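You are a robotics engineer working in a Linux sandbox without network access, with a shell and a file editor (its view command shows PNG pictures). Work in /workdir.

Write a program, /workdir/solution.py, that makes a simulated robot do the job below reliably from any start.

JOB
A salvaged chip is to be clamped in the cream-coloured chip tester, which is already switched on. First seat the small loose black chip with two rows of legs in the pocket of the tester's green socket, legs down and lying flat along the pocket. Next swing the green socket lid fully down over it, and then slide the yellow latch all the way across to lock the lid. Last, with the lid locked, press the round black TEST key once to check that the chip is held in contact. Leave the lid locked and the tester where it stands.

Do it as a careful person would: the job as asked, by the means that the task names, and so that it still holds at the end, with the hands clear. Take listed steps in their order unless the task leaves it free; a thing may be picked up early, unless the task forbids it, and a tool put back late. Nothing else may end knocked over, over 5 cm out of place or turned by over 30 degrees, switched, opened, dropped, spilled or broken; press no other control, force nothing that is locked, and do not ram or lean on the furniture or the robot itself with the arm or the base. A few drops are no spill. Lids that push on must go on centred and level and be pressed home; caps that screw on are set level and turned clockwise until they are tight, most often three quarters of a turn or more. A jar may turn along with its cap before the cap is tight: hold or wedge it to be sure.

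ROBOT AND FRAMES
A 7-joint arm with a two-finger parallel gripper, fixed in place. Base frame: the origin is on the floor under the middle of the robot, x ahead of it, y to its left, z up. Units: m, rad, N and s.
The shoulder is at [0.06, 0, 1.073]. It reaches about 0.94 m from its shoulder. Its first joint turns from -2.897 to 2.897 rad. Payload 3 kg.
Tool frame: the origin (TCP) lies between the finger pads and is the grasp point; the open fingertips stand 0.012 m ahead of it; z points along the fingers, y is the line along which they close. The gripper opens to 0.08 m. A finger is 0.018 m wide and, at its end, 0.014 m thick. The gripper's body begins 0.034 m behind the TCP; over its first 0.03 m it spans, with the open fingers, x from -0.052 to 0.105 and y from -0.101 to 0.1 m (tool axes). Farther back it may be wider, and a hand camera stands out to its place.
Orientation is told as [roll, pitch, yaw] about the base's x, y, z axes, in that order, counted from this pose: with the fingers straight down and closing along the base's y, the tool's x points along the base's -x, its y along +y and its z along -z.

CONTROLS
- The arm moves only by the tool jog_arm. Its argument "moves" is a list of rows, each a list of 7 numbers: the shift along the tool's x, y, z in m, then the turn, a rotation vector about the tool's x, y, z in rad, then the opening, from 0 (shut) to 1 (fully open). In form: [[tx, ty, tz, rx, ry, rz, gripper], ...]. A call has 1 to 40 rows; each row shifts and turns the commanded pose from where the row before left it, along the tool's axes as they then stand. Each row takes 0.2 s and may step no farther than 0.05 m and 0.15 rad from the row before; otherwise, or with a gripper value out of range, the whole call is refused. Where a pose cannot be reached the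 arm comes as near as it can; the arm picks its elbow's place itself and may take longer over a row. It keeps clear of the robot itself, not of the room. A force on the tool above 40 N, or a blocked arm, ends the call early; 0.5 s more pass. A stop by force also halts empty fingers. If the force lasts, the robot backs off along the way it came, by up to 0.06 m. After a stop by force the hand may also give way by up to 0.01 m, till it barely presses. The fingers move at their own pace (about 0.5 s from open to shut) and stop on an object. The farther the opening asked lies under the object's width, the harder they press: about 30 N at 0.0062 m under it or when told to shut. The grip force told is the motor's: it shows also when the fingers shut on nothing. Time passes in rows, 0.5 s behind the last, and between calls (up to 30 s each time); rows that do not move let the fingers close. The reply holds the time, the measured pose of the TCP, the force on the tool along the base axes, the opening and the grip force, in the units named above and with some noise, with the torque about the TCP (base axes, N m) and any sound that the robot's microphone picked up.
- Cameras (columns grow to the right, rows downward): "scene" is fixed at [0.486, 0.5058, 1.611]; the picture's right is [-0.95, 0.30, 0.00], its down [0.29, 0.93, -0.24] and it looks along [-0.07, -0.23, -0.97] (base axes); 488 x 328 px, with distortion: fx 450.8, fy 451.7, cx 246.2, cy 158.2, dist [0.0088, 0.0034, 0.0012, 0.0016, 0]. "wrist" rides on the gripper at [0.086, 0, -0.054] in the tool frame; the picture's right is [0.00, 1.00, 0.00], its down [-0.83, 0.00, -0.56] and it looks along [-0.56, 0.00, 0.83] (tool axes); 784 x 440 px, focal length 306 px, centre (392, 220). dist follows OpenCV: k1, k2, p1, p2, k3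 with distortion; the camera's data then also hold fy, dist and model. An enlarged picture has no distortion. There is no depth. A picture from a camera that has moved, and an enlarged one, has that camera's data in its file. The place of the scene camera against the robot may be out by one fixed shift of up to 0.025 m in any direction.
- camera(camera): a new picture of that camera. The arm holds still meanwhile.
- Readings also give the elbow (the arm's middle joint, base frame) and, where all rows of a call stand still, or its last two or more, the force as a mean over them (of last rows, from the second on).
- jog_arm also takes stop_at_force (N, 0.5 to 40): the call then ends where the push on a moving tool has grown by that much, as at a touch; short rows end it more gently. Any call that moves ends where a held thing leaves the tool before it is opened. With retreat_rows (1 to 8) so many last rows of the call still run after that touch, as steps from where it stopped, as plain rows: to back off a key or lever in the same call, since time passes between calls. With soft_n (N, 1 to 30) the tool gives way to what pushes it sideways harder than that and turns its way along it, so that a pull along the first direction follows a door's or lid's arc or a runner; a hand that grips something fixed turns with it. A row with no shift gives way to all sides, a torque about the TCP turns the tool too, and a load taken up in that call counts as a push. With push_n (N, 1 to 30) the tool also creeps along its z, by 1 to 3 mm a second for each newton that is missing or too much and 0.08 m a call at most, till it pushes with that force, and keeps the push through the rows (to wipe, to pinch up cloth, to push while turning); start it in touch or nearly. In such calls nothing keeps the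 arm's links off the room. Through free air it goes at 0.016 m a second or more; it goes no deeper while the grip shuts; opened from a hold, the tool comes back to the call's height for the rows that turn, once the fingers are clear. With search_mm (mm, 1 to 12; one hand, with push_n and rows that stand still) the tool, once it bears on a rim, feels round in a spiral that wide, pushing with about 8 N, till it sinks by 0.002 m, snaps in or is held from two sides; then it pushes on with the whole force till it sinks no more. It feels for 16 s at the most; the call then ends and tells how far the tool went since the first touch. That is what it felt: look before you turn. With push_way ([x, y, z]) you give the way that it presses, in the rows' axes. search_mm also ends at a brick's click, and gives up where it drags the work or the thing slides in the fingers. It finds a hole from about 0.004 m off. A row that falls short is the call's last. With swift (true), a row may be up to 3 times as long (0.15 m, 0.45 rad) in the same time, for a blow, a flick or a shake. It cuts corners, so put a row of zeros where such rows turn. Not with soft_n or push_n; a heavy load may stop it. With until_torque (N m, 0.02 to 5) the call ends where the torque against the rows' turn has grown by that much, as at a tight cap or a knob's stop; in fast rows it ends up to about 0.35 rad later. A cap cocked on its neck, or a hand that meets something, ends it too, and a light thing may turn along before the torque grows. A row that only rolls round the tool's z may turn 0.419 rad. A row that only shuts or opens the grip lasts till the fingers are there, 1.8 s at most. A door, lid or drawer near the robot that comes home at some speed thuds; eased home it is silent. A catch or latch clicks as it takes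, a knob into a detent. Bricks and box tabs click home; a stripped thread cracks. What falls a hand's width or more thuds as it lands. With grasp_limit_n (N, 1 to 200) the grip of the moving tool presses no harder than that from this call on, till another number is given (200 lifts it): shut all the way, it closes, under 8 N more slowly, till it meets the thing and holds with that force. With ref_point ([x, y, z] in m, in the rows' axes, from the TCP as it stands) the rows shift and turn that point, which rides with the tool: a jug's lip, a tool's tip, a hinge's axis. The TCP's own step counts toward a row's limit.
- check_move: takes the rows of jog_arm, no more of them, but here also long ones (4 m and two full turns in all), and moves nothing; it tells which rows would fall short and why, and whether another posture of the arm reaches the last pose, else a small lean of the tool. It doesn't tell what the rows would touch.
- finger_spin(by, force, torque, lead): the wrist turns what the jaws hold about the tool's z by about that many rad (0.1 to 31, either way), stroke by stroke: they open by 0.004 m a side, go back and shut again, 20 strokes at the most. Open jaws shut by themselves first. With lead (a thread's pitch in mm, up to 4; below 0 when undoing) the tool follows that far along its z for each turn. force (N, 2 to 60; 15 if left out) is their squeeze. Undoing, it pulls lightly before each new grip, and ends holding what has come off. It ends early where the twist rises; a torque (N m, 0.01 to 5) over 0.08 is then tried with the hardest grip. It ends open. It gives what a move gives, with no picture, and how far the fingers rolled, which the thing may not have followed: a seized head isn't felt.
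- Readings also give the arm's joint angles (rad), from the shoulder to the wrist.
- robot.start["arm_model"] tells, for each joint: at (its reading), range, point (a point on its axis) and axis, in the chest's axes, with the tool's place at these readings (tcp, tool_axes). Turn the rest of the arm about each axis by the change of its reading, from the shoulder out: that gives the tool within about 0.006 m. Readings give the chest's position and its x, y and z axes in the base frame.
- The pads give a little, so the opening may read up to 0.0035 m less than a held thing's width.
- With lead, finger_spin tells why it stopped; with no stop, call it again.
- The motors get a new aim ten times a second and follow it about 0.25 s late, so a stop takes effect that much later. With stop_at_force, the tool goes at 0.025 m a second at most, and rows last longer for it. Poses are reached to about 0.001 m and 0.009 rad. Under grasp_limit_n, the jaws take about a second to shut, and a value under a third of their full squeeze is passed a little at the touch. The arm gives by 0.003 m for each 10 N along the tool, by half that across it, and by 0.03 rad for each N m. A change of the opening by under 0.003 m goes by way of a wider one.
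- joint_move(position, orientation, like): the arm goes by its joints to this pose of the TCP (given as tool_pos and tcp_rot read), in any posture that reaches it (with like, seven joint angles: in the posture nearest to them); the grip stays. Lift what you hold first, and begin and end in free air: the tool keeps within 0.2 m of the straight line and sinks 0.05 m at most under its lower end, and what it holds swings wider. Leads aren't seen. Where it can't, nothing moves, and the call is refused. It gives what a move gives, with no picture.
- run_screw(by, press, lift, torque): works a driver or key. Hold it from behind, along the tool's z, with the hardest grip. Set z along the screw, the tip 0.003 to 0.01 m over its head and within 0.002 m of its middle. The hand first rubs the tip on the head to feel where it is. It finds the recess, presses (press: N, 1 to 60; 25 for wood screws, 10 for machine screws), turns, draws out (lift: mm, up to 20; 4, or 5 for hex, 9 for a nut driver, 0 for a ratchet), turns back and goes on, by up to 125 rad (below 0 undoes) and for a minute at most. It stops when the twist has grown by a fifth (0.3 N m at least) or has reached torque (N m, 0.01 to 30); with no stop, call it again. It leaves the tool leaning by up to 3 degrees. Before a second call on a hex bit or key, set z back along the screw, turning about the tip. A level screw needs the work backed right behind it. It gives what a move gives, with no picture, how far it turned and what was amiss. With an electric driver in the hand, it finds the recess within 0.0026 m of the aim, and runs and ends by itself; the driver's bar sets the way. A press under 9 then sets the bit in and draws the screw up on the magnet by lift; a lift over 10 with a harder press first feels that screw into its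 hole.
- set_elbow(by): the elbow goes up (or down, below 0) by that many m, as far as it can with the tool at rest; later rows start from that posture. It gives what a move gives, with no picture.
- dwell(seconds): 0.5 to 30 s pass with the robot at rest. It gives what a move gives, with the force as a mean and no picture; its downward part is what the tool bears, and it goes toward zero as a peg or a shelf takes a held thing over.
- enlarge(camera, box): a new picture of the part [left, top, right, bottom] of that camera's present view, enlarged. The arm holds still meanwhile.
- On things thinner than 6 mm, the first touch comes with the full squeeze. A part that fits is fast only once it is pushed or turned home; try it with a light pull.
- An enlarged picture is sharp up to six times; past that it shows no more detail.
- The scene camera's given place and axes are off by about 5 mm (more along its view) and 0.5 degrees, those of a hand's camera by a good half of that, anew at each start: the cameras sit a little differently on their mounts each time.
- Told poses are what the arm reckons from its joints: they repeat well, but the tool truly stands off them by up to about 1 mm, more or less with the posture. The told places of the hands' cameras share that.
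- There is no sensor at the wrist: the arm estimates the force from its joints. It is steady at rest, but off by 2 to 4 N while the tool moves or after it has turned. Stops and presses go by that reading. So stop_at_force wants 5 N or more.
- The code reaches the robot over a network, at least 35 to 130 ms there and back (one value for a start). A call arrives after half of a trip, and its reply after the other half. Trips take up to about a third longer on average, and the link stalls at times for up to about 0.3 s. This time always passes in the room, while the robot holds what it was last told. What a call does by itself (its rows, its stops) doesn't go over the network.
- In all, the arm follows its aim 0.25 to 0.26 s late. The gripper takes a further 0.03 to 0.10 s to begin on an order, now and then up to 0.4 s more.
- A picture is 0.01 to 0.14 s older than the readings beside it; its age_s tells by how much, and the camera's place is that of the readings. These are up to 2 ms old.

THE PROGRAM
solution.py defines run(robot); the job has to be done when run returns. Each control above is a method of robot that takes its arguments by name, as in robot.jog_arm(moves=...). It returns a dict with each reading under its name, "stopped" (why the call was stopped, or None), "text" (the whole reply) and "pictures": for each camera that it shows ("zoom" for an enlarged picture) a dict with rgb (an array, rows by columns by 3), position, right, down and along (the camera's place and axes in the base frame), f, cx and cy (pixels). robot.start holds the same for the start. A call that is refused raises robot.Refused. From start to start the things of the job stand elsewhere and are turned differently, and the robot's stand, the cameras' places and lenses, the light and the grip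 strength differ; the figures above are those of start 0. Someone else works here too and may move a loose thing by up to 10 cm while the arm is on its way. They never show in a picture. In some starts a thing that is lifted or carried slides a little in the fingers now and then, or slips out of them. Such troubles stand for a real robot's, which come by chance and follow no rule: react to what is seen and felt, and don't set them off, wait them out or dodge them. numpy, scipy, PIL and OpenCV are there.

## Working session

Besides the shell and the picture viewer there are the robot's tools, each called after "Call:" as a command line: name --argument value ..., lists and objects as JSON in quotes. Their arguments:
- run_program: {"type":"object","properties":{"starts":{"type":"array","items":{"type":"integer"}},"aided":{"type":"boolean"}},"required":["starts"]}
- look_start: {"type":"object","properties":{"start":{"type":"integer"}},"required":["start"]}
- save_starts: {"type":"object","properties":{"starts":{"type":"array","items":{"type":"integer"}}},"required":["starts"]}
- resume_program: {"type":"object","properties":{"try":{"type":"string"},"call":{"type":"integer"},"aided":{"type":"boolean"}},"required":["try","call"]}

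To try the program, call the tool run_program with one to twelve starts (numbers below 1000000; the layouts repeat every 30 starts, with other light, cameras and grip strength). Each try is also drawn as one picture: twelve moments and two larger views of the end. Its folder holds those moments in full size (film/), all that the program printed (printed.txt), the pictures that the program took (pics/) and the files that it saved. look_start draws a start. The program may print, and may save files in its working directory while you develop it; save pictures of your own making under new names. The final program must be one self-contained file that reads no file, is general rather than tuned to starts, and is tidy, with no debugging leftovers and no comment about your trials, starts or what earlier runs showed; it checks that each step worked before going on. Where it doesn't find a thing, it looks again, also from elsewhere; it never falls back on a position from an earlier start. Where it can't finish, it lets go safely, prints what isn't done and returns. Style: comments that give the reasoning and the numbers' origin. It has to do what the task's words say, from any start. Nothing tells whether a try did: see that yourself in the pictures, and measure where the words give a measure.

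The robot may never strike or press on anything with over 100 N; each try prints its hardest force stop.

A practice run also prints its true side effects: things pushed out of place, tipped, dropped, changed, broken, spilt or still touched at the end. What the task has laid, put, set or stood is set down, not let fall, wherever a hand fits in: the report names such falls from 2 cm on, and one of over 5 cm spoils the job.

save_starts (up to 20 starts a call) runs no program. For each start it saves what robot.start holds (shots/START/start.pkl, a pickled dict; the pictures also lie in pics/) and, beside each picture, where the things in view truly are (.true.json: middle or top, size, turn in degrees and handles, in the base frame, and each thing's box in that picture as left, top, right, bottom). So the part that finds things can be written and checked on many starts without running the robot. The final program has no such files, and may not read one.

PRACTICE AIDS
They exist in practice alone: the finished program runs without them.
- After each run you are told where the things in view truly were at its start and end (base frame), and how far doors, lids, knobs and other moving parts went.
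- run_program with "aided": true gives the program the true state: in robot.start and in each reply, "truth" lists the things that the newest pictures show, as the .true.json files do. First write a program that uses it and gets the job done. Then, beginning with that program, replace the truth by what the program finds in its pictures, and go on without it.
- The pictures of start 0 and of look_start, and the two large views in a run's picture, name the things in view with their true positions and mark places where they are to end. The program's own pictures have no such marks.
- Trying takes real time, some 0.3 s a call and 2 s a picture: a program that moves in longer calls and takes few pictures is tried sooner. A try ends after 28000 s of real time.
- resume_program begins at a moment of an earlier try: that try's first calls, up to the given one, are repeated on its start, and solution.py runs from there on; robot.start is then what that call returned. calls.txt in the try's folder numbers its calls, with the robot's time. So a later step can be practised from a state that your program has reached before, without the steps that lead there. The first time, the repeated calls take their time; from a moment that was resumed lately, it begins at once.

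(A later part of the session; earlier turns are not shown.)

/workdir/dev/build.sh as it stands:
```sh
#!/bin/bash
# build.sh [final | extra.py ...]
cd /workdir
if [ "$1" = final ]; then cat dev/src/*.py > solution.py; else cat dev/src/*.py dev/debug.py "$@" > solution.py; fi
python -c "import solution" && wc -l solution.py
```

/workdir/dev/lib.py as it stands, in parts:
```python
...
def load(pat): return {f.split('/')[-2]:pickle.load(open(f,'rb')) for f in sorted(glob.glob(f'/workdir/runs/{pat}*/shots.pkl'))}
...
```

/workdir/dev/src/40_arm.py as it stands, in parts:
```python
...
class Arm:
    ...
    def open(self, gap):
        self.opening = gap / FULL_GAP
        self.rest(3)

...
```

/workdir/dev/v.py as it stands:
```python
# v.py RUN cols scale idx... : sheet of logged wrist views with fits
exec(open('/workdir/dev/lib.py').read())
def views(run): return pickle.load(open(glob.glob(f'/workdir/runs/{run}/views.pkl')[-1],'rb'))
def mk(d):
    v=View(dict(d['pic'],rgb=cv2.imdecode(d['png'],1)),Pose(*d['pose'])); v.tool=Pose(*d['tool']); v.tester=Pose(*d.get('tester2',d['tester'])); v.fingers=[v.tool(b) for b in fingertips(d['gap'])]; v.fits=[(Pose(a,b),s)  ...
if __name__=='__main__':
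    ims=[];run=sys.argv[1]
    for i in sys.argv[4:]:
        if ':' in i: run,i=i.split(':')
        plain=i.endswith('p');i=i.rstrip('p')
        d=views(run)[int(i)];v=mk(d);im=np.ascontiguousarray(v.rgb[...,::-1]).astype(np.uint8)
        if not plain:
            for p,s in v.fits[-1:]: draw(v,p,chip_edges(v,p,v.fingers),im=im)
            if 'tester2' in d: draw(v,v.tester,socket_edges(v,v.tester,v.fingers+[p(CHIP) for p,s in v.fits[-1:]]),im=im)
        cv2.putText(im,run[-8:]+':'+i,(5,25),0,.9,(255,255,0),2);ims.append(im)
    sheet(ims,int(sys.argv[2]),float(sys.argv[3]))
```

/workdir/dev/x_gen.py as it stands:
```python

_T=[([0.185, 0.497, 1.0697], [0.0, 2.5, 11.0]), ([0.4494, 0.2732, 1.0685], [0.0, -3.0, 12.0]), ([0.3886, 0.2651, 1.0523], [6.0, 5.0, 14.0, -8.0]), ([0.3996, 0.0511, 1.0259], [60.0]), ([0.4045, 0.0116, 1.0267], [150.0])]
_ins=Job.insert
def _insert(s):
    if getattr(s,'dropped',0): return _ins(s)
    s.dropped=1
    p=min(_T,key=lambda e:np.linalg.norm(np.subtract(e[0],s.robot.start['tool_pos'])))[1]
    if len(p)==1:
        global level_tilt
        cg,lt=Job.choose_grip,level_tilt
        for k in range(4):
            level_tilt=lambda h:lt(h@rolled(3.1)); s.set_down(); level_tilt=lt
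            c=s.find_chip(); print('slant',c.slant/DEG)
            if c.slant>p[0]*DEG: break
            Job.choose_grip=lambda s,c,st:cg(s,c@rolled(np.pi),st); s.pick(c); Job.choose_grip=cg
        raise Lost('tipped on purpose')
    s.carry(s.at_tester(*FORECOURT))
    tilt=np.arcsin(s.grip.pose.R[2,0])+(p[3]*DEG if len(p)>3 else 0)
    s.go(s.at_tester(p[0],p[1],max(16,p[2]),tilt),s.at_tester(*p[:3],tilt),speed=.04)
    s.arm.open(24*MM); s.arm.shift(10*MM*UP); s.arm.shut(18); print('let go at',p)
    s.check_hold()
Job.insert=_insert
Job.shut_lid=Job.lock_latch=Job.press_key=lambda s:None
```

```bash
cd /workdir && cat dev/src/60_job.py
```

```text
# ---------------------------------------------------------------- the job

BENCH = 0.74  # the usual height of a bench: a first guess only, the socket's fit measures it
TRAVEL = 0.18  # fingertips over the bench: above the tallest things that stand on it
FORECOURT = (15, -36, 16)  # over the bare part of the case between socket, switch and key


class Lost(Exception):
    """The chip is not where it was taken to be."""


class Job:
    def __init__(self, robot):
        self.robot = robot
        self.arm = Arm(robot)
        self.parked = self.arm.tool
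        self.room = None
        self.chip_hints = []  # places where the chip may be, the likeliest first
        self.false_leads = []  # places where a closer look showed no chip
        self.grips = list(grips())
        self.grip = None
        self.held = None  # the chip's pose in the tool's frame, while it is held

    @property
    def tester(self):
        return self.room.tester

    def at_tester(self, x, y, z, tilt=0.0):
        """The tool's pose with the fingertips at a place on the tester (mm) and the camera in front."""
        return self.tester @ hand(90 * DEG, tilt, mm(x, y, z))

    def go(self, *goals, speed=0.1, **options):
        """Moves through what ought to be free air."""
        arrived = self.arm.move(*goals, speed=speed, **options)
        self.check_hold()
        if not arrived:
            raise Stuck("the arm cannot go on its way")

    def creep(self, goal):
        """The same for the last centimetres, where a touch is more likely."""
        self.go(goal, speed=0.025, stop_at_force=TOUCH)

    def travel(self, goal):
        """Goes up, across to above the goal and down to it."""
        height = self.room.bench + TRAVEL
        self.arm.rise_to(height)
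        self.go(goal.shifted(max(0, height - goal(TIP)[2]) * UP), speed=0.2)
        self.go(goal)

    # ------------------------------------------------------------ finding the tester and the chip

    def scene_views(self):
        """Pictures from the fixed camera, each with the arm parked somewhere else."""
        for swing in (0, 35, -35):
            self.arm.rise_to(BENCH + TRAVEL)
            self.go(Pose.level(swing * DEG, SHOULDER) @ self.parked.shifted(-SHOULDER), speed=0.2)
            yield View(self.robot.camera(camera="scene")["pictures"]["scene"])

    def survey(self):
        """Finds the tester, first roughly with the fixed camera and then closely with the hand's."""
        for scene in self.scene_views():
            middle = scene.along_ray(scene.pose(UP), BENCH + CASE_HEIGHT)
            match, tester = find_tester(scene, middle, 0.6, np.arange(0, 360, 7.5) * DEG, 4 * MM)
            if match < 0.7:  # a blank box of the tester's size would reach 0.65
                continue
            self.room = Room(tester)
            self.chip_hints = self.spot_chip(scene)
            if self.measure_tester():
                # The fixed camera's told place is off by as much as the tester seemed to be.
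                error = self.tester.p - tester.p
                if np.linalg.norm(error) < 0.04:
                    scene.pose = scene.pose.shifted(error)
                    self.room.remember(scene, self.tester.p, 0.13)
                return
        raise Stuck("the tester was not found")

    def measure_tester(self):
        for side in (0, 50, -50):
            self.travel(within_reach(self.at_tester(side, 30, 120, 20 * DEG)))
            if self.arm.camera is CAMERA and not self.arm.calibrate():
                continue
            view = self.arm.look()
            yaws = self.tester.yaw + np.arange(-30, 31, 2) * DEG
            match, tester = find_tester(view, self.tester.p, 0.13, yaws, 2 * MM)
            if match < 0.65:
                continue
            self.room.tester = tester
            self.room.remember(view, tester.p, 0.11)
            self.go(self.at_tester(0, -15, 70), self.at_tester(0, -15, 35, BEST_TILT))
            if self.fit_socket(self.arm.look(tester.p, 3), reach=4 * MM):
                return True
        return False

    def fit_socket(self, view, others=(), reach=2 * MM):
        """Corrects the tester's pose from a view of the open socket; tells whether the socket was there.

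        The view has to be a low one: seen steeply, the socket's front mirrors the case and vanishes.
        """
        tester, share = fit_shape(socket_edges, view, self.tester, LEVEL, reach, [*self.arm.fingers(), *others])
        if share > 0.75:
            self.room.tester = Pose.level(tester.yaw, tester.p)
        return share > 0.75

    def spot_chip(self, scene):
        """Places where the fixed camera sees something like the chip, the likeliest first."""
        found = []
        for bar in dark_bars(scene, np.r_[self.tester.p[:2], self.room.bench], 0.5, 1.5 * MM, 6):
            close = View(self.arm.enlarge("scene", scene, bar.p, 6))
            found.append((self.fit_lying_chip(close, bar.p)[1], bar.p))
            if found[-1][0] > 0.6:
                break
        return [place for _, place in sorted(found, key=lambda entry: -entry[0])[:3]]

    def ground(self, view, point):
        """Where a chip would stand that a view shows at this point: on the tester or on the bench."""
        for part in (SOCKET, CASE):
            top = view.along_ray(point, self.tester(part)[:, 2].max() + CHIP_MIDDLE[2]) - CHIP_MIDDLE
            if self.room.clearance(top, [part]) < 0.1 * MM:
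                return top
        return view.along_ray(point, self.room.bench + CHIP_MIDDLE[2]) - CHIP_MIDDLE

    def fit_lying_chip(self, view, place):
        """Fits the chip near a place in a close-up; gives its pose and the share of its edges found."""
        guesses = [bar @ Pose.level(turned * DEG, (0, 0, 0))
                   for bar in dark_bars(view, place, 12 * MM, 0.5 * MM, 1) for turned in (0, -8, 8, -16, 16, -24, 24)]
        return fit_loose_chip(view, guesses, self.arm.fingers()) if guesses else (None, 0.0)

    def look_for_chip(self, place):
        """Searches the surroundings of a place from above with the hand camera."""
        self.travel(within_reach(hand(bearing(place), 10 * DEG, np.r_[place[:2], self.room.bench + TRAVEL])))
        self.arm.open(FULL_GAP)
        view = self.arm.look()
        self.room.remember(view, place, 0.05 if self.room.clearance(place) > 0.03 else 0.12)
        middle = view.along_ray(place, self.room.bench)
        best, best_share = None, 0.6
        for bar in dark_bars(view, middle, 0.03, 1 * MM, 2) + dark_bars(view, middle, 0.15, 1 * MM, 7):
            spot = self.ground(view, bar(CHIP_MIDDLE))
            close = self.arm.look(spot)
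            chip, share = self.fit_lying_chip(close, spot)
            share -= 0.1 * sum(np.linalg.norm(spot - lead) < 10 * MM for lead in self.false_leads)
            if share > best_share:
                # From so far off, what the chip stands on tells its height better than its size does.
                middle = self.ground(close, chip(CHIP_MIDDLE)) + CHIP_MIDDLE
                best, best_share = with_notch(close, chip).shifted(middle - chip(CHIP_MIDDLE)), share
            if best_share > 0.8:  # other dark bars lack the legs, or an end
                break
        return best

    def places_to_look(self):
        yield from self.chip_hints
        for scene in self.scene_views():
            yield from self.spot_chip(scene)
        yield from self.tester(mm(*itertools.product((0, -200, -400, 200, 400), (-50, 150), [0])))

    def find_chip(self):
        for place in self.places_to_look():
            chip = self.look_for_chip(place)
            if chip:
                self.chip_hints = [chip.p]
                return chip
        raise Stuck("the chip was not found")

    # ------------------------------------------------------------ handling the chip

    def distrust(self, grip, cost):
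        """Gives grips with the hand turned otherwise their turn, should it come to another try."""
        for other in self.grips:
            other.cost += cost * np.allclose(other.pose.R, grip.pose.R)

    def look_again(self, chip):
        """The lying chip's pose, measured anew from where the hand now is."""
        view = self.arm.look(chip(CHIP_MIDDLE))
        guesses = [Pose.level(chip.yaw, chip(CHIP_MIDDLE) - CHIP_MIDDLE + mm(x, y, 0))
                   for x, y in ((0, 0), (-1.5, 0), (1.5, 0), (0, -1.5), (0, 1.5))]
        chip, share = fit_loose_chip(view, guesses, self.arm.fingers())
        if share < 0.55:
            self.false_leads.append(guesses[0].p)
            raise Lost("the chip no longer lies where it did")
        return chip

    def choose_grip(self, chip, stand):
        """The best grip for a chip that lies in one pose, and would stand upright in the other."""
        far_out = np.linalg.norm(chip.p - SHOULDER) > 0.92
        options = [grip for grip in self.grips if far_out or not grip.rakes]
        if chip.slant > 30 * DEG:
            # Held by its ends, it can be rolled upright as far as the hand's range of tilts allows.
            beyond = [level_tilt((stand @ grip.pose).inverse() @ chip) - TILTS[[0, -1]].mean() for grip in options]
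            options = [dataclasses.replace(grip, cost=grip.cost + abs(tilt) / (5 * DEG))
                       for grip, tilt in zip(options, beyond) if grip.by_ends]
        grip, _ = self.room.safest_grip(stand, options)
        if grip is None:
            raise Stuck("the hand cannot get at the chip")
        return grip

    def pick(self, chip):
        """Comes down on the chip in stages, looks at each whether it is still there, and grips it."""
        ground = (chip(CHIP_MIDDLE) - CHIP_MIDDLE)[2]
        stand = footing(chip, ground, ground)
        self.grip = grip = self.choose_grip(chip, stand)
        self.distrust(grip, 0.5)
        self.travel((stand @ grip.pose).shifted(0.11 * UP))
        self.arm.open(grip.gap)
        for height in (45 * MM, 9 * MM):
            if not self.arm.feel((stand @ grip.pose).shifted(height * UP)):
                self.distrust(grip, 3)
                raise Lost("the hand did not get down to the chip")
            chip = self.look_again(chip)
            stand = footing(chip, ground - 1 * MM, ground + 1 * MM)  # the arm's poses are off by up to 1 mm
        goal = stand @ grip.pose
        if not (self.arm.feel(goal.shifted(2 * MM * UP)) and self.arm.land(goal)):
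            self.distrust(grip, 3)
            raise Lost("the hand met something beside the chip")
        self.arm.shut(grip.force)
        if grip.can_seat and abs(self.arm.tool.p[2] - goal.p[2]) > 0.6 * MM:  # shutting can shake a joint loose
            self.arm.open(grip.gap)
            self.arm.land(goal)
            self.arm.shut(grip.force)
        # The pads give by up to 3.5 mm.
        if self.arm.gap < np.ptp(CHIP[:, 0 if grip.can_seat else 1]) - 3.5 * MM:
            self.let_go()
            raise Lost("the fingers missed the chip")
        self.held = self.arm.tool.inverse() @ chip
        self.held.p[1] -= self.held(CHIP_MIDDLE)[1]  # the fingers centre it

    def check_hold(self):
        if self.held:
            self.chip_hints = [np.r_[self.arm.tool(TIP)[:2], self.room.bench]]
            if self.arm.stopped:
                self.arm.rest(6)  # time for the fingers to shut if the chip has gone
            if self.arm.gap < 2 * MM:
                self.held = None
                raise Lost("the chip has slipped out of the fingers")

    def carry(self, goal):
        self.go(self.arm.tool.shifted((self.at_tester(*FORECOURT)(TIP) - self.arm.tool(TIP)) * UP), speed=0.05)
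        if self.room.clearance(self.arm.tool(TIP), [SOCKET]) < 16 * MM:
            self.go(self.arm.tool.shifted(self.at_tester(*FORECOURT)(TIP) - self.arm.tool(TIP)), speed=0.05)
        for pose in self.room.way(self.arm.tool, goal, self.arm.gap):
            self.go(pose)

    def let_go(self):
        self.held = None
        self.arm.open(self.arm.gap + 8 * MM)
        self.arm.shift(25 * MM * UP, speed=0.04)

    def set_down(self):
        """Stands the held chip on the bench, as upright as can be, where a seating grip can take it."""
        stance = hand(0, np.clip(level_tilt(self.held), TILTS[0], TILTS[-1]), np.zeros(3))
        stance = footing(stance @ self.held, high=stance(fingertips(0)[0])[:, 2].min()).inverse() @ stance
        grip = dataclasses.replace(self.grip, pose=stance)
        goal = self.room.free_spot(footing(self.arm.tool @ self.held), grip) @ stance
        self.carry(goal)
        # A millimetre stays for the arm's error, so that the legs are not pressed on the wood.
        if self.arm.feel(goal.shifted(3 * MM * UP)):
            self.arm.feel(goal.shifted(1 * MM * UP))
        self.check_hold()
        self.let_go()

    def held_place(self):
        """The held chip's pose in the tester's frame."""
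        return self.tester.inverse() @ self.arm.tool @ self.held

    def look_at_both(self):
        """Measures the held chip and the socket in one picture, so that the arm's own errors drop out."""
        chip = self.arm.tool @ self.held
        view = self.arm.look((chip.p + self.tester(mm(0, -4, 3))) / 2, 5)
        self.check_hold()
        guesses = [chip.shifted(-slid * MM * UP) @ rolled(roll * DEG) for slid in (0, 2) for roll in (0, -15, 15)]
        chip, share = fit_chip(chip_front_edges, view, guesses, LOOSE, [*self.arm.fingers(), self.tester(POCKET_FRONT)])
        if share < 0.7:
            raise Lost("the chip does not sit right in the fingers")
        self.held = self.arm.tool.inverse() @ chip
        if not self.fit_socket(view, [chip(CHIP)]):
            raise Lost("the socket is not where it was")

    def hover(self, place):
        """Holds the chip level, with its feet at a place in the tester's frame."""
        if not SEATING_TILTS[0] < level_tilt(self.held) < SEATING_TILTS[1]:
            raise Lost("the chip has turned in the fingers")
        self.go(self.tester @ Pose.level(0, place) @ self.held.inverse(), speed=0.01)

    def lower_into_pocket(self, aim):
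        """Lowers the chip in half millimetres till its feet are well under the rim; tells whether they got there.

        The joints stick and slip by about a millimetre, more than the chip's play of 0.6 mm along the
        pocket and 0.45 mm across. When it has wandered off just over the rim, it goes up and comes again.
        """
        asked = np.inf
        for _ in range(120):
            self.go(self.arm.tool.shifted(-0.5 * MM * UP))
            miss = self.held_place().p - aim
            over_rim = miss[2] - RIM
            asked = min(over_rim, asked - 0.5 * MM)
            if over_rim < -1.3 * MM:
                return True
            if -0.5 * MM < over_rim < 1 * MM and (abs(miss[:2]) > mm(0.5, 0.35)).any():
                again = self.arm.tool.shifted(self.tester.R @ np.r_[-0.5 * miss[:2], 1.5 * MM - over_rim])
                self.go(again.shifted(3 * MM * UP), again, speed=0.005)
                asked = np.inf
            elif over_rim < 1 * MM and over_rim - asked > 1.8 * MM:  # it bears on something with about 4 N
                return over_rim < -0.6 * MM  # then it is the fingertips that have met the rim
        return False

    def insert(self):
        self.carry(self.at_tester(*FORECOURT))
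        self.go(self.at_tester(0, -1, 16, BEST_TILT), speed=0.04)
        # The way across the pocket is nearly the line of sight, so it is measured least well:
        # blur makes the chip look larger, and so about 0.35 mm nearer, than it is.
        for across in (-0.35, -0.7, 0, -1.05, 0.35):
            aim = mm(0, across, 0)
            self.hover(aim + (RIM + 4.5 * MM) * UP)
            self.look_at_both()
            self.hover(aim + (RIM + 2 * MM) * UP)
            if self.lower_into_pocket(aim):
                self.look_at_both()
                if self.held_place()(CHIP_FEET)[:, 2].max() < RIM - 0.4 * MM:
                    self.let_go()
                    return
            self.go(self.arm.tool.shifted(5 * MM * UP), speed=0.01)
        raise Lost("the chip does not go into the pocket")

    def is_seated(self):
        """Looks whether the chip stands on the pocket's floor with its notch on the side marked NOTCH.

        With one row of legs on the rim it would lean by 22 degrees, with one end there by 9.
        """
        self.go(self.at_tester(0, -10, 30, BEST_TILT))
        view = self.arm.look(self.tester(CHIP_MIDDLE), 5)
        chip, share = fit_chip(chip_front_edges, view, [self.tester], LOOSE, [self.tester(POCKET_FRONT)])
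        self.fit_socket(view, [chip(CHIP)])
        chip = self.tester.inverse() @ with_notch(view, chip)
        return (share > 0.6 and (abs(chip.p) < mm(1.3, 1.8, 1.2)).all()
                and (abs(turn_vector(chip.R)) < np.array([11, 4.5, 6]) * DEG).all())

    def take_for_seating(self):
        """Picks the chip up, and sets it down to take it anew, till it is held the way that seating needs."""
        for _ in range(10):
            try:
                if self.held:
                    self.set_down()
                self.pick(self.find_chip())
                if self.grip.can_seat and SEATING_TILTS[0] < level_tilt(self.held) < SEATING_TILTS[1]:
                    return
            except Lost as trouble:
                print(f"Once more: {trouble}.")
        raise Stuck("the chip could not be picked up")

    def seat_chip(self):
        for _ in range(6):
            self.take_for_seating()
            try:
                self.insert()
            except Lost as trouble:
                print(f"Once more: {trouble}.")
                with contextlib.suppress(Lost):
                    if self.held:
                        self.set_down()
                # The tester may have been nudged, and a chip that slipped may have dropped into place.
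                if not self.measure_tester():
                    raise Stuck("the socket cannot be made out any more") from trouble
            if self.is_seated():
                return
        raise Stuck("the chip could not be seated")

    # ------------------------------------------------------------ lid, latch and key

    def inspect(self, x=-35):
        """A close-up of lid, latch and display. It is taken from the left, where the display does not glare."""
        self.arm.rise_to(self.tester.p[2] + 70 * MM)
        self.go(self.at_tester(x, 30, 70))
        return self.arm.look(self.tester(mm(-5, 5, 10)), 2.3)

    def shut_lid(self):
        """Strokes the lid over its hinge with the shut fingertips, and eases it down.

        The hinge is at y = 17, z = 8, and the lid stays at any angle. When it is down its top is at z = 9.7.
        """
        arc = [(29, 46), (19, 45), (9, 42), (2, 36), (-4, 29), (-7, 22), (-9, 16)]
        self.arm.rise_to(self.tester.p[2] + 75 * MM)
        self.arm.shut(20)
        for depth in (8.2, 7.7, 7.2):
            self.go(self.at_tester(0, 54, 75))
            self.creep(self.at_tester(0, 54, 46))
            if self.arm.move(*[self.at_tester(0, y, z) for y, z in arc], speed=0.02, stop_at_force=TOUCH):
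                self.arm.move(self.at_tester(0, -9, depth), speed=0.0015, stop_at_force=TOUCH)
            height = self.arm.tool(TIP)[2] - self.tester.p[2]
            # The shut lid is a green patch round y = -4; with the open one the patch lies round y = 15.
            middle, area = middle_of_colour(self.inspect(), self.tester, 10 * MM, lambda red, _: red < -0.25)
            if height < 11.3 * MM and area > 1000 * MM ** 2 and middle[1] < 4 * MM:
                return
        raise Stuck("the lid does not go fully down")

    def lock_latch(self):
        """Pinches the latch's knob toward the lid's far edge: pushed with one finger, the tester would slide first.

        Knob and edge are 60 mm apart with the latch open and 53 mm with it all the way across.
        """
        for force in (7, 10, 13):
            self.go(self.at_tester(-10, -19, 40))
            self.arm.open(70 * MM)
            self.creep(self.at_tester(-9, -19, 6.5))
            self.go(self.at_tester(-6.5, -19, 6.5))
            self.arm.shut(force, 48 * MM)
            across = 51 * MM < self.arm.gap < 53.4 * MM
            self.arm.open(64 * MM)
            self.go(self.at_tester(-6.5, -19, 35), speed=0.04)
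            # The knob's top goes from x = -34 to -27.
            middle, area = middle_of_colour(self.inspect(), self.tester, 19 * MM, lambda _, yellow: yellow > 0.35)
            if across and area > 50 * MM ** 2 and middle[0] > -30.5 * MM:
                return
        raise Stuck("the latch does not go all the way across")

    def press_key(self):
        """Presses TEST and lets it go in the same call. Only a press that left no trace is made again."""
        x, y, z = KEY_TOP / MM
        self.arm.shut(20)
        for depth in (3, 4, 5):  # the key travels 1.5 mm, and the arm gives
            self.go(self.at_tester(x, y, 40))
            self.creep(self.at_tester(x, y, z + 4))
            rows = self.arm.rows_to([self.at_tester(x, y, z - depth)], 0.002)
            self.arm.jog(rows + [np.zeros(6)] * 2 + [mm(0, 0, -5, 0, 0, 0)] * 2, stop_at_force=TOUCH, retreat_rows=2)
            clicked = self.arm.clicked
            word = read_display(self.inspect(), self.tester)
            if word != "PASS":
                word = read_display(self.inspect(-65), self.tester)
            if word == "PASS":
                return
            if clicked or word != "5.0 V":
                raise Stuck(f"TEST was pressed, but the display shows {word or 'nothing legible'}")
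        raise Stuck("the TEST key does not answer")

    def withdraw(self):
        """Sets down what is still held and takes the hand clear."""
        with contextlib.suppress(Stuck, Lost, self.robot.Refused):
            if self.held:
                self.set_down()
        with contextlib.suppress(self.robot.Refused):
            if self.held:
                self.arm.feel(self.arm.tool.shifted((self.room.bench - self.arm.tool(TIP)[2]) * UP))
                self.let_go()
            self.arm.rise_to(BENCH + TRAVEL)


def run(robot):
    job = Job(robot)
    steps = [("find the tester", job.survey), ("seat the chip", job.seat_chip), ("shut the lid", job.shut_lid),
             ("lock the latch", job.lock_latch), ("check the contact with TEST", job.press_key)]
    try:
        while steps:
            name, step = steps[0]
            step()
            print(f"Done: {name}.")
            del steps[0]
    except (Stuck, robot.Refused) as trouble:
        print(f"Stopped: {trouble}. Not done: {', '.join(name for name, _ in steps)}.")
    job.withdraw()
```

```bash
cd /workdir && cat dev/lg.sh; cat dev/debug.py; cat dev/mkx.py; wc -l runs/021_start29/log.txt; cat runs/021_start29/printed.txt | head -30
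```

```text
#!/bin/bash
# lg.sh RUN from to [all] : compact log
f=/workdir/runs/$1/log.txt
if [ -z "$4" ]; then grep -vn "^  t[0-9]* tip\|^   tester\|^= fit_socket True" $f; else grep -n "" $f; fi | awk -F: -v a=$2 -v b=$3 '$1>=a&&$1<=b' | sed 's/  */ /g; s/\[ /[/g; s/ \]/]/g' | cut -c1-170


# ======== dev logging only (never in the final file) ========
import pickle as _pk, traceback as _tb, builtins as _bi
np.set_printoptions(precision=2, suppress=True, linewidth=200)
_L = []; _V = []; _J = []
def _log(*a): _L.append(' '.join(str(x) for x in a))
def print(*a): _log('PRINT', *a); _bi.print(*a)
def _vec(p): return np.r_[p.p * 1e3, Rotation.from_matrix(p.R).as_euler('xyz') / DEG]
def _rel(p):
    j = _J[-1]
    return (j.tester.inverse() @ p) if j.room else p
def _fmt(r):
    if isinstance(r, Pose): return str(_vec(_rel(r) if r.p[2] > .5 else r))
    if isinstance(r, Grip): return f'Grip ends={r.by_ends} seat={r.can_seat} tilt={np.arcsin(r.pose.R[2,0])/DEG:.0f} tip={r.pose(TIP)*1e3} cost={r.cost:.1f}'
    if isinstance(r, (tuple, list)): return '(' + ', '.join(_fmt(x) for x in r) + ')'
    if isinstance(r, (float, np.floating)): return f'{r:.4g}'
    if isinstance(r, np.ndarray): return str((r * 1e3).round(1))
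    return str(r)
def _wrap(owner, name, enter=False):
    g = globals(); f = g.get(name) if owner is None else getattr(owner, name, None)
    if f is None: return
    def w(*a, **k):
        if enter: _log('>', name)
        r = f(*a, **k)
        if r is not None or not enter: _log('=', name, _fmt(r))
        if _V and name in ('fit_chip',): _V[-1].setdefault('fits', []).append((r[0].R, r[0].p, r[1]))
        if name == 'fit_socket': _log('   tester', _vec(a[0].tester)); _V[-1]['tester2'] = (a[0].tester.R, a[0].tester.p)
        return r
    g.__setitem__(name, w) if owner is None else setattr(owner, name, w)
for _n in ('find_tester', 'fit_chip', 'read_display', 'middle_of_colour'): _wrap(None, _n)
for _n in ('fit_socket', 'look_at_both', 'chip_in_socket', 'spot_chip', 'latch_place', 'lid_is_down', 'display', 'fit_lid', 'look_again', 'is_seated'): _wrap(Job, _n)
for _n in ('pick', 'grasp', 'carry', 'fetch', 'insert', 'lower_into_pocket', 'let_go', 'look_for_chip', 'set_down', 'drag'): _wrap(Job, _n, True)
_wrap(Room, 'free_spot')
_ji = Job.__init__
def _init(s, r): _J.append(s); s.room = None; s.held = None; _ji(s, r)
Job.__init__ = _init
_cg = Room.safest_grip
def _p(s, chip, options):
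    r = _cg(s, chip, options)
    if len(options) > 9: _log('GRIP', _fmt(r), _fmt(chip), r[0] and _fmt(stretch(chip @ r[0].pose)))
    return r
Room.safest_grip = _p
_note = Arm.note
def _n2(s, r):
    _note(s, r); j = _J[-1]; t = _rel(s.tool)
    heard = [l for l in r['text'].splitlines() if 'heard' in l or 'short' in l or 'reach' in l]
    _log(f"  t{r['time']:.0f} tip", (t(TIP) * 1e3).round(1), f"tilt {np.arcsin(t.R[2,0])/DEG:.1f} w {r['width']*1e3:.1f} F", np.round(r.get('mean force', r['ft_force']), 1), (r.get('stopped') or '')[:70], *heard, ('chip ' + str(_vec(t @ j.held))) if j.held else '')
Arm.note = _n2
_view = Arm.view
def _v2(s, pic):
    v = _view(s, pic); j = _J[-1]
    _V.append(dict(pic={k: x for k, x in pic.items() if k != 'rgb'}, png=cv2.imencode('.png', np.asarray(pic['rgb']))[1], pose=(v.pose.R, v.pose.p), tool=(s.tool.R, s.tool.p), gap=s.gap, tester=(j.tester.R, j.tester.p), held=j.held and (j.held.R, j.held.p)))
    _log('VIEW', len(_V) - 1); return v
Arm.view = _v2
_lc = locate_camera
def locate_camera(v):
    r = _lc(v); _log('= camera', _vec(CAMERA.inverse() @ r[0]), round(r[1], 2)); return r
_run = run
def run(robot):
    try: _run(robot)
    except Exception: print(_tb.format_exc())
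    finally:
        open('log.txt', 'w').write('\n'.join(_L) + '\n'); _pk.dump(_V, open('views.pkl', 'wb'))
# mkx.py start:x,y,z[,tilt] ... : experiment build that lets the chip go once at a place on the tester (fingertip mm), then recovers; stops after seating
import sys,pickle,subprocess
T=[]
for a in sys.argv[1:]:
    n,p=a.split(':'); T.append((pickle.load(open(f'/workdir/shots/{n}/start.pkl','rb'))['tool_pos'],[float(x) for x in p.split(',')]))
open('/workdir/dev/x_gen.py','w').write(f'''
_T={T}
_ins=Job.insert
def _insert(s):
    if getattr(s,'dropped',0): return _ins(s)
    s.dropped=1
    p=min(_T,key=lambda e:np.linalg.norm(np.subtract(e[0],s.robot.start['tool_pos'])))[1]
    if len(p)==1:
        global level_tilt
        cg,lt=Job.choose_grip,level_tilt
        for k in range(4):
            level_tilt=lambda h:lt(h@rolled(3.1)); s.set_down(); level_tilt=lt
            c=s.find_chip(); print('slant',c.slant/DEG)
            if c.slant>p[0]*DEG: break
            Job.choose_grip=lambda s,c,st:cg(s,c@rolled(np.pi),st); s.pick(c); Job.choose_grip=cg
        raise Lost('tipped on purpose')
    s.carry(s.at_tester(*FORECOURT))
    tilt=np.arcsin(s.grip.pose.R[2,0])+(p[3]*DEG if len(p)>3 else 0)
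    s.go(s.at_tester(p[0],p[1],max(16,p[2]),tilt),s.at_tester(*p[:3],tilt),speed=.04)
    s.arm.open(24*MM); s.arm.shift(10*MM*UP); s.arm.shut(18); print('let go at',p)
    s.check_hold()
Job.insert=_insert
Job.shut_lid=Job.lock_latch=Job.press_key=lambda s:None
''')
subprocess.run(['/workdir/dev/build.sh','dev/x_gen.py'])
450 runs/021_start29/log.txt
Done: find the tester.
let go at [0.0, 2.5, 11.0]
Once more: the chip has slipped out of the fingers.
Once more: the chip no longer lies where it did.
Once more: the chip no longer lies where it did.
Once more: the chip no longer lies where it did.
Once more: the hand did not get down to the chip.
Stopped: the hand cannot get at the chip. Not done: seat the chip, shut the lid, lock the latch, check the contact with TEST.
```

```bash
cd /workdir && dev/lg.sh 021_start29 70 330 | head -120
```

```text
74:VIEW 8
75:= fit_chip ([0.72 0.81 -1.7 -6.01 -6.99 -9.33], 0.4059)
78:= is_seated False
79:> look_for_chip
85:VIEW 9
87:VIEW 10
88:= fit_chip ([0.73 -5.01 4.66 -0. -0.01 -179.62], 0.3398)
89:= fit_chip ([-0.36 1.85 5.07 -88.82 -1.8 -179.43], 0.9512)
90:= look_for_chip [0.17 1.26 7.53 88.82 1.8 0.57]
91:> pick
92:GRIP (Grip ends=True seat=False tilt=-21 tip=[0. 3.79 3.53] cost=17.0, 19.08) [0.22 -3.36 3. 0. 0. 0.57] 0.4975
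98:VIEW 11
99:= fit_chip ([-0.02 -4.66 2.41 0.03 -0. 0.43], 0.443)
100:= fit_chip ([0.04 -7.57 8.45 -116.33 2.39 3.07], 0.7642)
101:= look_again [0.04 -7.57 8.45 -116.33 2.39 3.07]
104:VIEW 12
105:= fit_chip ([-4.31 0.12 -0.07 -0.07 -0.03 4.03], 0.5031)
106:= fit_chip ([-0.42 2.13 6.49 101.37 0.66 1.8], 0.7963)
107:= look_again [-0.42 2.13 6.49 101.37 0.66 1.8]
115:> set_down
116:= free_spot [125.42 -77.21 -34. 0. 0. -43.2]
117:> carry
126:> let_go
129:> look_for_chip
135:VIEW 13
137:VIEW 14
138:= fit_chip ([48.17 -7.01 -0.43 -0.01 0.01 -125.09], 0.2168)
139:= fit_chip ([44.16 -5.35 4.87 -96.97 -10.97 -119.23], 0.2988)
141:VIEW 15
143:VIEW 16
144:= fit_chip ([28.46 31.88 -1. 0. 0. 179.91], 0.3696)
145:= fit_chip ([27.26 35.16 6.13 -124.17 -9.51 -172.8], 0.5394)
147:VIEW 17
148:= fit_chip ([37.11 40.2 1.23 -0.03 0.03 -90.05], 0.4308)
149:= fit_chip ([33.58 39.12 3.05 -42.23 8.61 -95.12], 0.7568)
151:VIEW 18
152:= fit_chip ([64.19 9.21 -34.27 -0. 0. -90.09], 0.4215)
153:= fit_chip ([64.12 11.12 -32.56 -9.17 4.75 -92.03], 0.4538)
155:VIEW 19
157:VIEW 20
158:= fit_chip ([64.21 -54.1 -34.31 0. 0. 89.92], 0.3629)
159:= fit_chip ([65.95 -51.05 -25.91 -147.61 18.58 98.03], 0.5515)
160:= look_for_chip [32.49 40.57 1.24 -42.23 8.61 -95.12]
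161:> pick
162:GRIP (Grip ends=True seat=False tilt=-21 tip=[0.9 -1.55 3.53] cost=7.3, 8.296) [35.55 39.78 0. 0. 0. -95.12] 0.5502
168:VIEW 21
169:= fit_chip ([39.93 44.15 0.58 -0.01 -0.03 -90.21], 0.3333)
170:= fit_chip ([40.59 42.79 6.55 119.41 0.58 -90.93], 0.4796)
171:PRINT Once more: the chip no longer lies where it did.
172:> look_for_chip
178:VIEW 22
180:VIEW 23
181:= fit_chip ([27.7 50.11 -0.43 -0. -0. 179.95], 0.5728)
182:= fit_chip ([27.3 47.86 1. 68.08 -5.16 -178.39], 0.56)
184:VIEW 24
185:= fit_chip ([-2.47 19.43 -0.26 -0. 0. 179.93], 0.4783)
186:= fit_chip ([-6.97 26.68 7.33 -92.07 -4.89 -179.12], 0.5059)
188:VIEW 25
189:= fit_chip ([98.17 117.17 -34.37 0. 0. 75.62], 0.08871)
191:VIEW 26
192:= fit_chip ([101.99 91.41 -34.23 0. -0. -156.99], 0.05556)
194:VIEW 27
195:= fit_chip ([17.94 137.89 -34.44 0. -0. -142.39], 0.08148)
197:VIEW 28
198:= fit_chip ([40.19 5.02 -0.11 -0. -0. -118.01], 0.1923)
200:VIEW 29
201:= fit_chip ([33.42 -59.73 -9.32 -0. 0. -84.52], 0.4)
202:= fit_chip ([34.36 -59.52 8.14 179.58 14.95 -105.43], 0.4459)
204:VIEW 30
205:= fit_chip ([-35.13 -57.37 -0.17 -0. -0.01 89.89], 0.2741)
206:= fit_chip ([-33.46 -57.36 1.1 -16.16 3.57 91.72], 0.3264)
208:VIEW 31
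209:= fit_chip ([-28.77 -57.6 -0.41 0.01 -0. -179.85], 0.2297)
210:= fit_chip ([-30.78 -54.83 4.44 -74.9 9.7 -157.08], 0.2375)
212:= fit_chip ([-30.82 -77.05 -34. 0. -0. 179.84], 0.3333)
213:= fit_chip ([-29.24 -80.65 -32.7 46.37 24.49 -155.29], 0.1974)
214:= fit_chip ([36.78 -70.87 -33.81 0. -0. -176.03], 0.2807)
215:= fit_chip ([37.43 -73.07 -33.89 26.09 18.93 -162.29], 0.2836)
216:= fit_chip ([-145.72 77.35 -34.33 0. -0. 90.3], 0.4054)
217:= fit_chip ([-152.88 79.99 -29.61 80.97 -3.18 89.9], 0.4545)
218:= fit_chip ([327.15 51.98 -34.55 0. 0. 159.96], 0.1802)
219:= fit_chip ([-446.23 1.32 -33.6 0. -0. 105.77], 0.1852)
220:= fit_chip ([98.54 100.07 -34.18 -0. 0. 102.22], 0.3919)
221:= fit_chip ([95.19 101.47 -32.87 61.49 -8.01 103.86], 0.2671)
222:= spot_chip ([626.5 548.4 740.2], [647.5 300.9 740.2], [467.5 432.9 740.2])
223:> look_for_chip
228:VIEW 32
230:VIEW 33
231:= fit_chip ([-146.76 98.08 -34.78 0. 0. 93.47], 0.1239)
233:VIEW 34
234:= fit_chip ([-147.35 98.08 -34.34 0. 0. 104.96], 0.1351)
236:VIEW 35
237:= fit_chip ([-211.01 158.68 -33.9 0. 0. -163.14], 0.1)
239:VIEW 36
240:= fit_chip ([-40.13 -22.55 0.03 0. -0. 121.91], 0.1842)
242:VIEW 37
243:= fit_chip ([-34.17 39.8 0.37 0. 0. 90.32], 0.2083)
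244:= fit_chip ([-32.92 44.21 1.22 -16.69 -12.3 91.37], 0.7403)
246:VIEW 38
248:VIEW 39
249:= fit_chip ([-296.12 187.07 -33.46 -0. 0.02 171.33], 0.3101)
250:= fit_chip ([-294.31 181.95 -26.74 132.95 -0.79 -173.23], 0.527)
252:VIEW 40
253:= fit_chip ([-20.18 47.94 0.18 -0. -0. -159.43], 0.1714)
254:= look_for_chip [-32.8 44.41 0.3 16.69 12.3 -88.63]
255:> pick
256:GRIP (Grip ends=False seat=False tilt=-21 tip=[1.73 0.46 3.53] cost=6.8, 7.511) [-34.11 43.44 0. 0. 0. -88.63] 0.6752
262:VIEW 41
263:= fit_chip ([-33.92 43.63 -4.43 0.02 0.1 -90.06], 0.5214)
264:= fit_chip ([-34.49 42.75 4.08 -171.57 -7.17 -92.47], 0.5839)
265:PRINT Once more: the chip no longer lies where it did.
266:> look_for_chip
272:VIEW 42
274:VIEW 43
275:= fit_chip ([-32.86 43.89 -0.66 -0. -0. -90.08], 0.7037)
276:= fit_chip ([-39.18 42.48 0.33 -19.72 3.4 -90.79], 0.6486)
278:VIEW 44
279:= fit_chip ([-29.13 -59.44 3.97 0. -0.01 179.79], 0.4272)
280:= fit_chip ([-27.49 -61.02 1.31 34.78 10.68 -159.51], 0.1667)
282:VIEW 45
```

```bash
cd /workdir && dev/lg.sh 021_start29 104 137 a; python dev/v.py 021_start29 3 0.55 8 10 11 12 13p 17
```

```text
104:VIEW 12
105:= fit_chip ([-4.31 0.12 -0.07 -0.07 -0.03 4.03], 0.5031)
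106:= fit_chip ([-0.42 2.13 6.49 101.37 0.66 1.8], 0.7963)
107:= look_again [-0.42 2.13 6.49 101.37 0.66 1.8]
108: t97 tip [-0. 1.6 7.7] tilt -21.0 w 27.0 F [1.7 0.8 -1.] 
109: t98 tip [-0.4 1.2 6.3] tilt -21.0 w 27.0 F [1.8 -0.2 3.] 
110: t100 tip [-0.3 1. 6.3] tilt -21.0 w 27.0 F [1.1 -1.6 2.4] 
111: t102 tip [-0.7 1.5 6.3] tilt -21.0 w 27.0 F [1.3 -1.1 2.1] 
112: t104 tip [-0.7 1.1 6.3] tilt -21.0 w 27.0 F [-0.6 -1.7 5.4] 
113: t107 tip [-0.3 1.1 6.3] tilt -21.0 w 27.0 F [-0.7 -1. 4.8] 
114: t110 tip [0.2 1.5 6.2] tilt -21.0 w 18.5 F [-0.7 -1.6 5.2] 
115:> set_down
116:= free_spot [125.42 -77.21 -34. 0. 0. -43.2]
117:> carry
118: t111 tip [0.6 1.2 13.3] tilt -21.0 w 18.5 F [1.4 0. -0.4] chip [0.58 1.86 13.59 101.43 0.66 1.86]
119: t112 tip [14. -35.7 16.7] tilt -21.1 w 18.5 F [0.1 -0.3 -0.3] chip [14.01 -35.11 17. 101.48 0.76 1.9]
120: t113 tip [14.7 -35.6 15.3] tilt -21.0 w 18.5 F [-0.1 0. -0.2] chip [14.63 -35.03 15.59 101.37 0.66 1.86]
121: t114 tip [13.1 -36.5 16.3] tilt 0.1 w 18.5 F [1.7 -0.4 -0.1] chip [13.11 -35.78 16.35 80.28 0.89 1.31]
122: t116 tip [127.9 -75.2 17.1] tilt 0.1 w 18.5 F [1. -0.7 -0.6] chip [128.36 -74.68 17.15 80.28 0.72 -41.6]
123: t118 tip [126.4 -74.9 15.5] tilt 44.9 w 18.5 F [5.1 -1.6 1.3] chip [126.73 -74.5 15.04 35.48 0.53 -43.2]
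124: t121 tip [126.9 -75.9 -25.2] tilt 44.8 w 18.5 F [-0.9 0.2 0.5] chip [127.25 -75.49 -25.67 35.59 0.53 -43.2]
125: t122 tip [127. -76. -26.3] tilt 44.8 w 18.5 F [0.4 0. -0.3] chip [127.35 -75.59 -26.77 35.59 0.53 -43.2]
126:> let_go
127: t123 tip [127. -76. -26.3] tilt 44.8 w 26.6 F [0.4 -0.1 -0.4] 
128: t124 tip [126.9 -75.8 -1.6] tilt 44.8 w 26.6 F [-0.4 -1.3 -0.5] 
129:> look_for_chip
130: t126 tip [127.1 -74.9 146.3] tilt 44.7 w 26.6 F [-0.4 1.6 -0.4] 
131: t130 tip [126.9 -76.4 146.3] tilt 10.0 w 26.6 F [0.1 1.2 -2.7] 
132: t131 tip [126.7 -76.4 146.4] tilt 10.0 w 26.6 F [0. 0.8 -2.8] 
133: t132 tip [127.4 -76.1 146.4] tilt 10.0 w 79.5 F [-0.2 0.4 -2.7] 
134: t133 tip [127.5 -76.1 146.4] tilt 10.0 w 79.5 F [-0.5 0.2 -2.7] 
135:VIEW 13
136: t135 tip [127.5 -76.1 146.4] tilt 10.0 w 79.5 F [-0.5 0.2 -2.8] 
137:VIEW 14
```

View /workdir/dev/m.png

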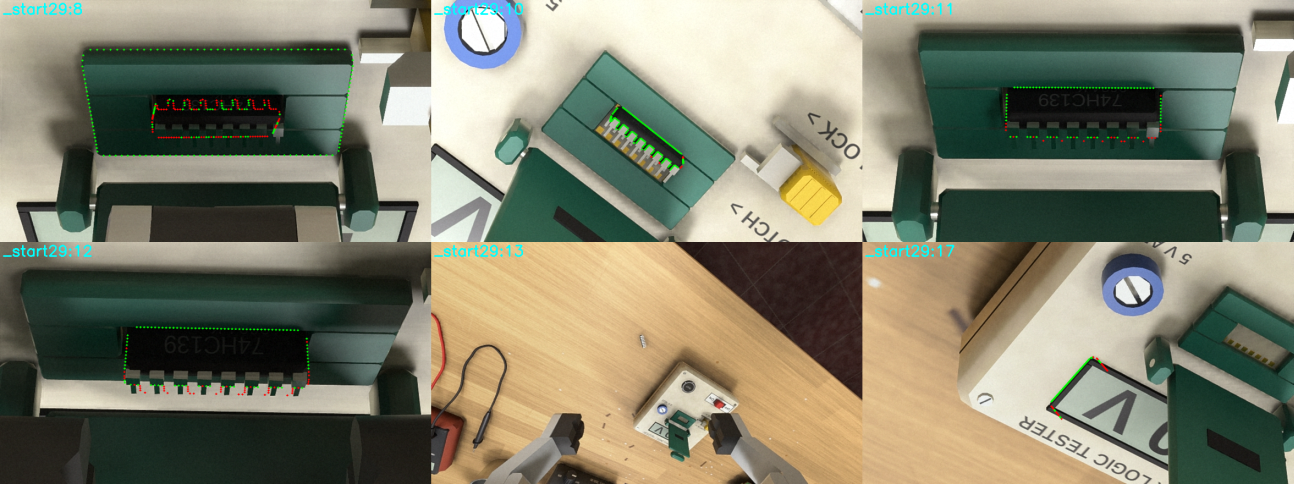

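```bash
cd /workdir && cat dev/v.py; cat dev/lib.py; python - <<'E'
import pickle,cv2,numpy as np
V=pickle.load(open('runs/021_start29/views.pkl','rb'))
im=cv2.imdecode(V[13]['png'],1)[...,::-1]
c=im[140:220,330:450]
cv2.imwrite('dev/m.png',cv2.resize(c,None,fx=7,fy=7,interpolation=cv2.INTER_CUBIC))
E
```

```text
# v.py RUN cols scale idx... : sheet of logged wrist views with fits
exec(open('/workdir/dev/lib.py').read())
def views(run): return pickle.load(open(glob.glob(f'/workdir/runs/{run}/views.pkl')[-1],'rb'))
def mk(d):
    v=View(dict(d['pic'],rgb=cv2.imdecode(d['png'],1)),Pose(*d['pose'])); v.tool=Pose(*d['tool']); v.tester=Pose(*d.get('tester2',d['tester'])); v.fingers=[v.tool(b) for b in fingertips(d['gap'])]; v.fits=[(Pose(a,b),s) for a,b,s in d.get('fits',[])]; v.held=d['held'] and Pose(*d['held']); return v
if __name__=='__main__':
    ims=[];run=sys.argv[1]
    for i in sys.argv[4:]:
        if ':' in i: run,i=i.split(':')
        plain=i.endswith('p');i=i.rstrip('p')
        d=views(run)[int(i)];v=mk(d);im=np.ascontiguousarray(v.rgb[...,::-1]).astype(np.uint8)
        if not plain:
            for p,s in v.fits[-1:]: draw(v,p,chip_edges(v,p,v.fingers),im=im)
            if 'tester2' in d: draw(v,v.tester,socket_edges(v,v.tester,v.fingers+[p(CHIP) for p,s in v.fits[-1:]]),im=im)
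        cv2.putText(im,run[-8:]+':'+i,(5,25),0,.9,(255,255,0),2);ims.append(im)
    sheet(ims,int(sys.argv[2]),float(sys.argv[3]))
import glob,pickle,json,sys,time
for _f in sorted(glob.glob('/workdir/dev/src/*.py')): exec(compile(open(_f).read(),_f,'exec'))
np.set_printoptions(precision=2,suppress=True,linewidth=170)
def load(pat): return {f.split('/')[-2]:pickle.load(open(f,'rb')) for f in sorted(glob.glob(f'/workdir/runs/{pat}*/shots.pkl'))}
def draw(view,pose,edges,reach=.3e-3,im=None):
    im=np.ascontiguousarray(view.rgb[...,::-1]).astype(np.uint8) if im is None else im
    px,n,w=find_edges(view,pose,edges,reach)
    for a,b,c in zip(view.project(pose(edges.points)),px,w):
        ok=c>.3 and np.linalg.norm(a-b)<.2e-3*view.pixels_per_m(pose.p)
        cv2.circle(im,tuple(int(round(x*16)) for x in a),20,(0,255,0) if ok else (0,0,255),-1,cv2.LINE_AA,4)
    return im
def sheet(ims,cols,sc=1,out='/workdir/dev/m.png'):
    H,W=max(i.shape[0] for i in ims),max(i.shape[1] for i in ims); o=[]
    for i in ims:
        c=np.zeros((H,W,3),np.uint8); c[:i.shape[0],:i.shape[1]]=i if i.ndim==3 else i[...,None]; o.append(c)
    while len(o)%cols:o.append(o[0]*0)
    cv2.imwrite(out,cv2.resize(np.vstack([np.hstack(o[i:i+cols]) for i in range(0,len(o),cols)]),None,fx=sc,fy=sc,interpolation=cv2.INTER_AREA))
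def vec(p): return np.r_[p.p*1e3,turn_vector(p.R)/DEG]
```

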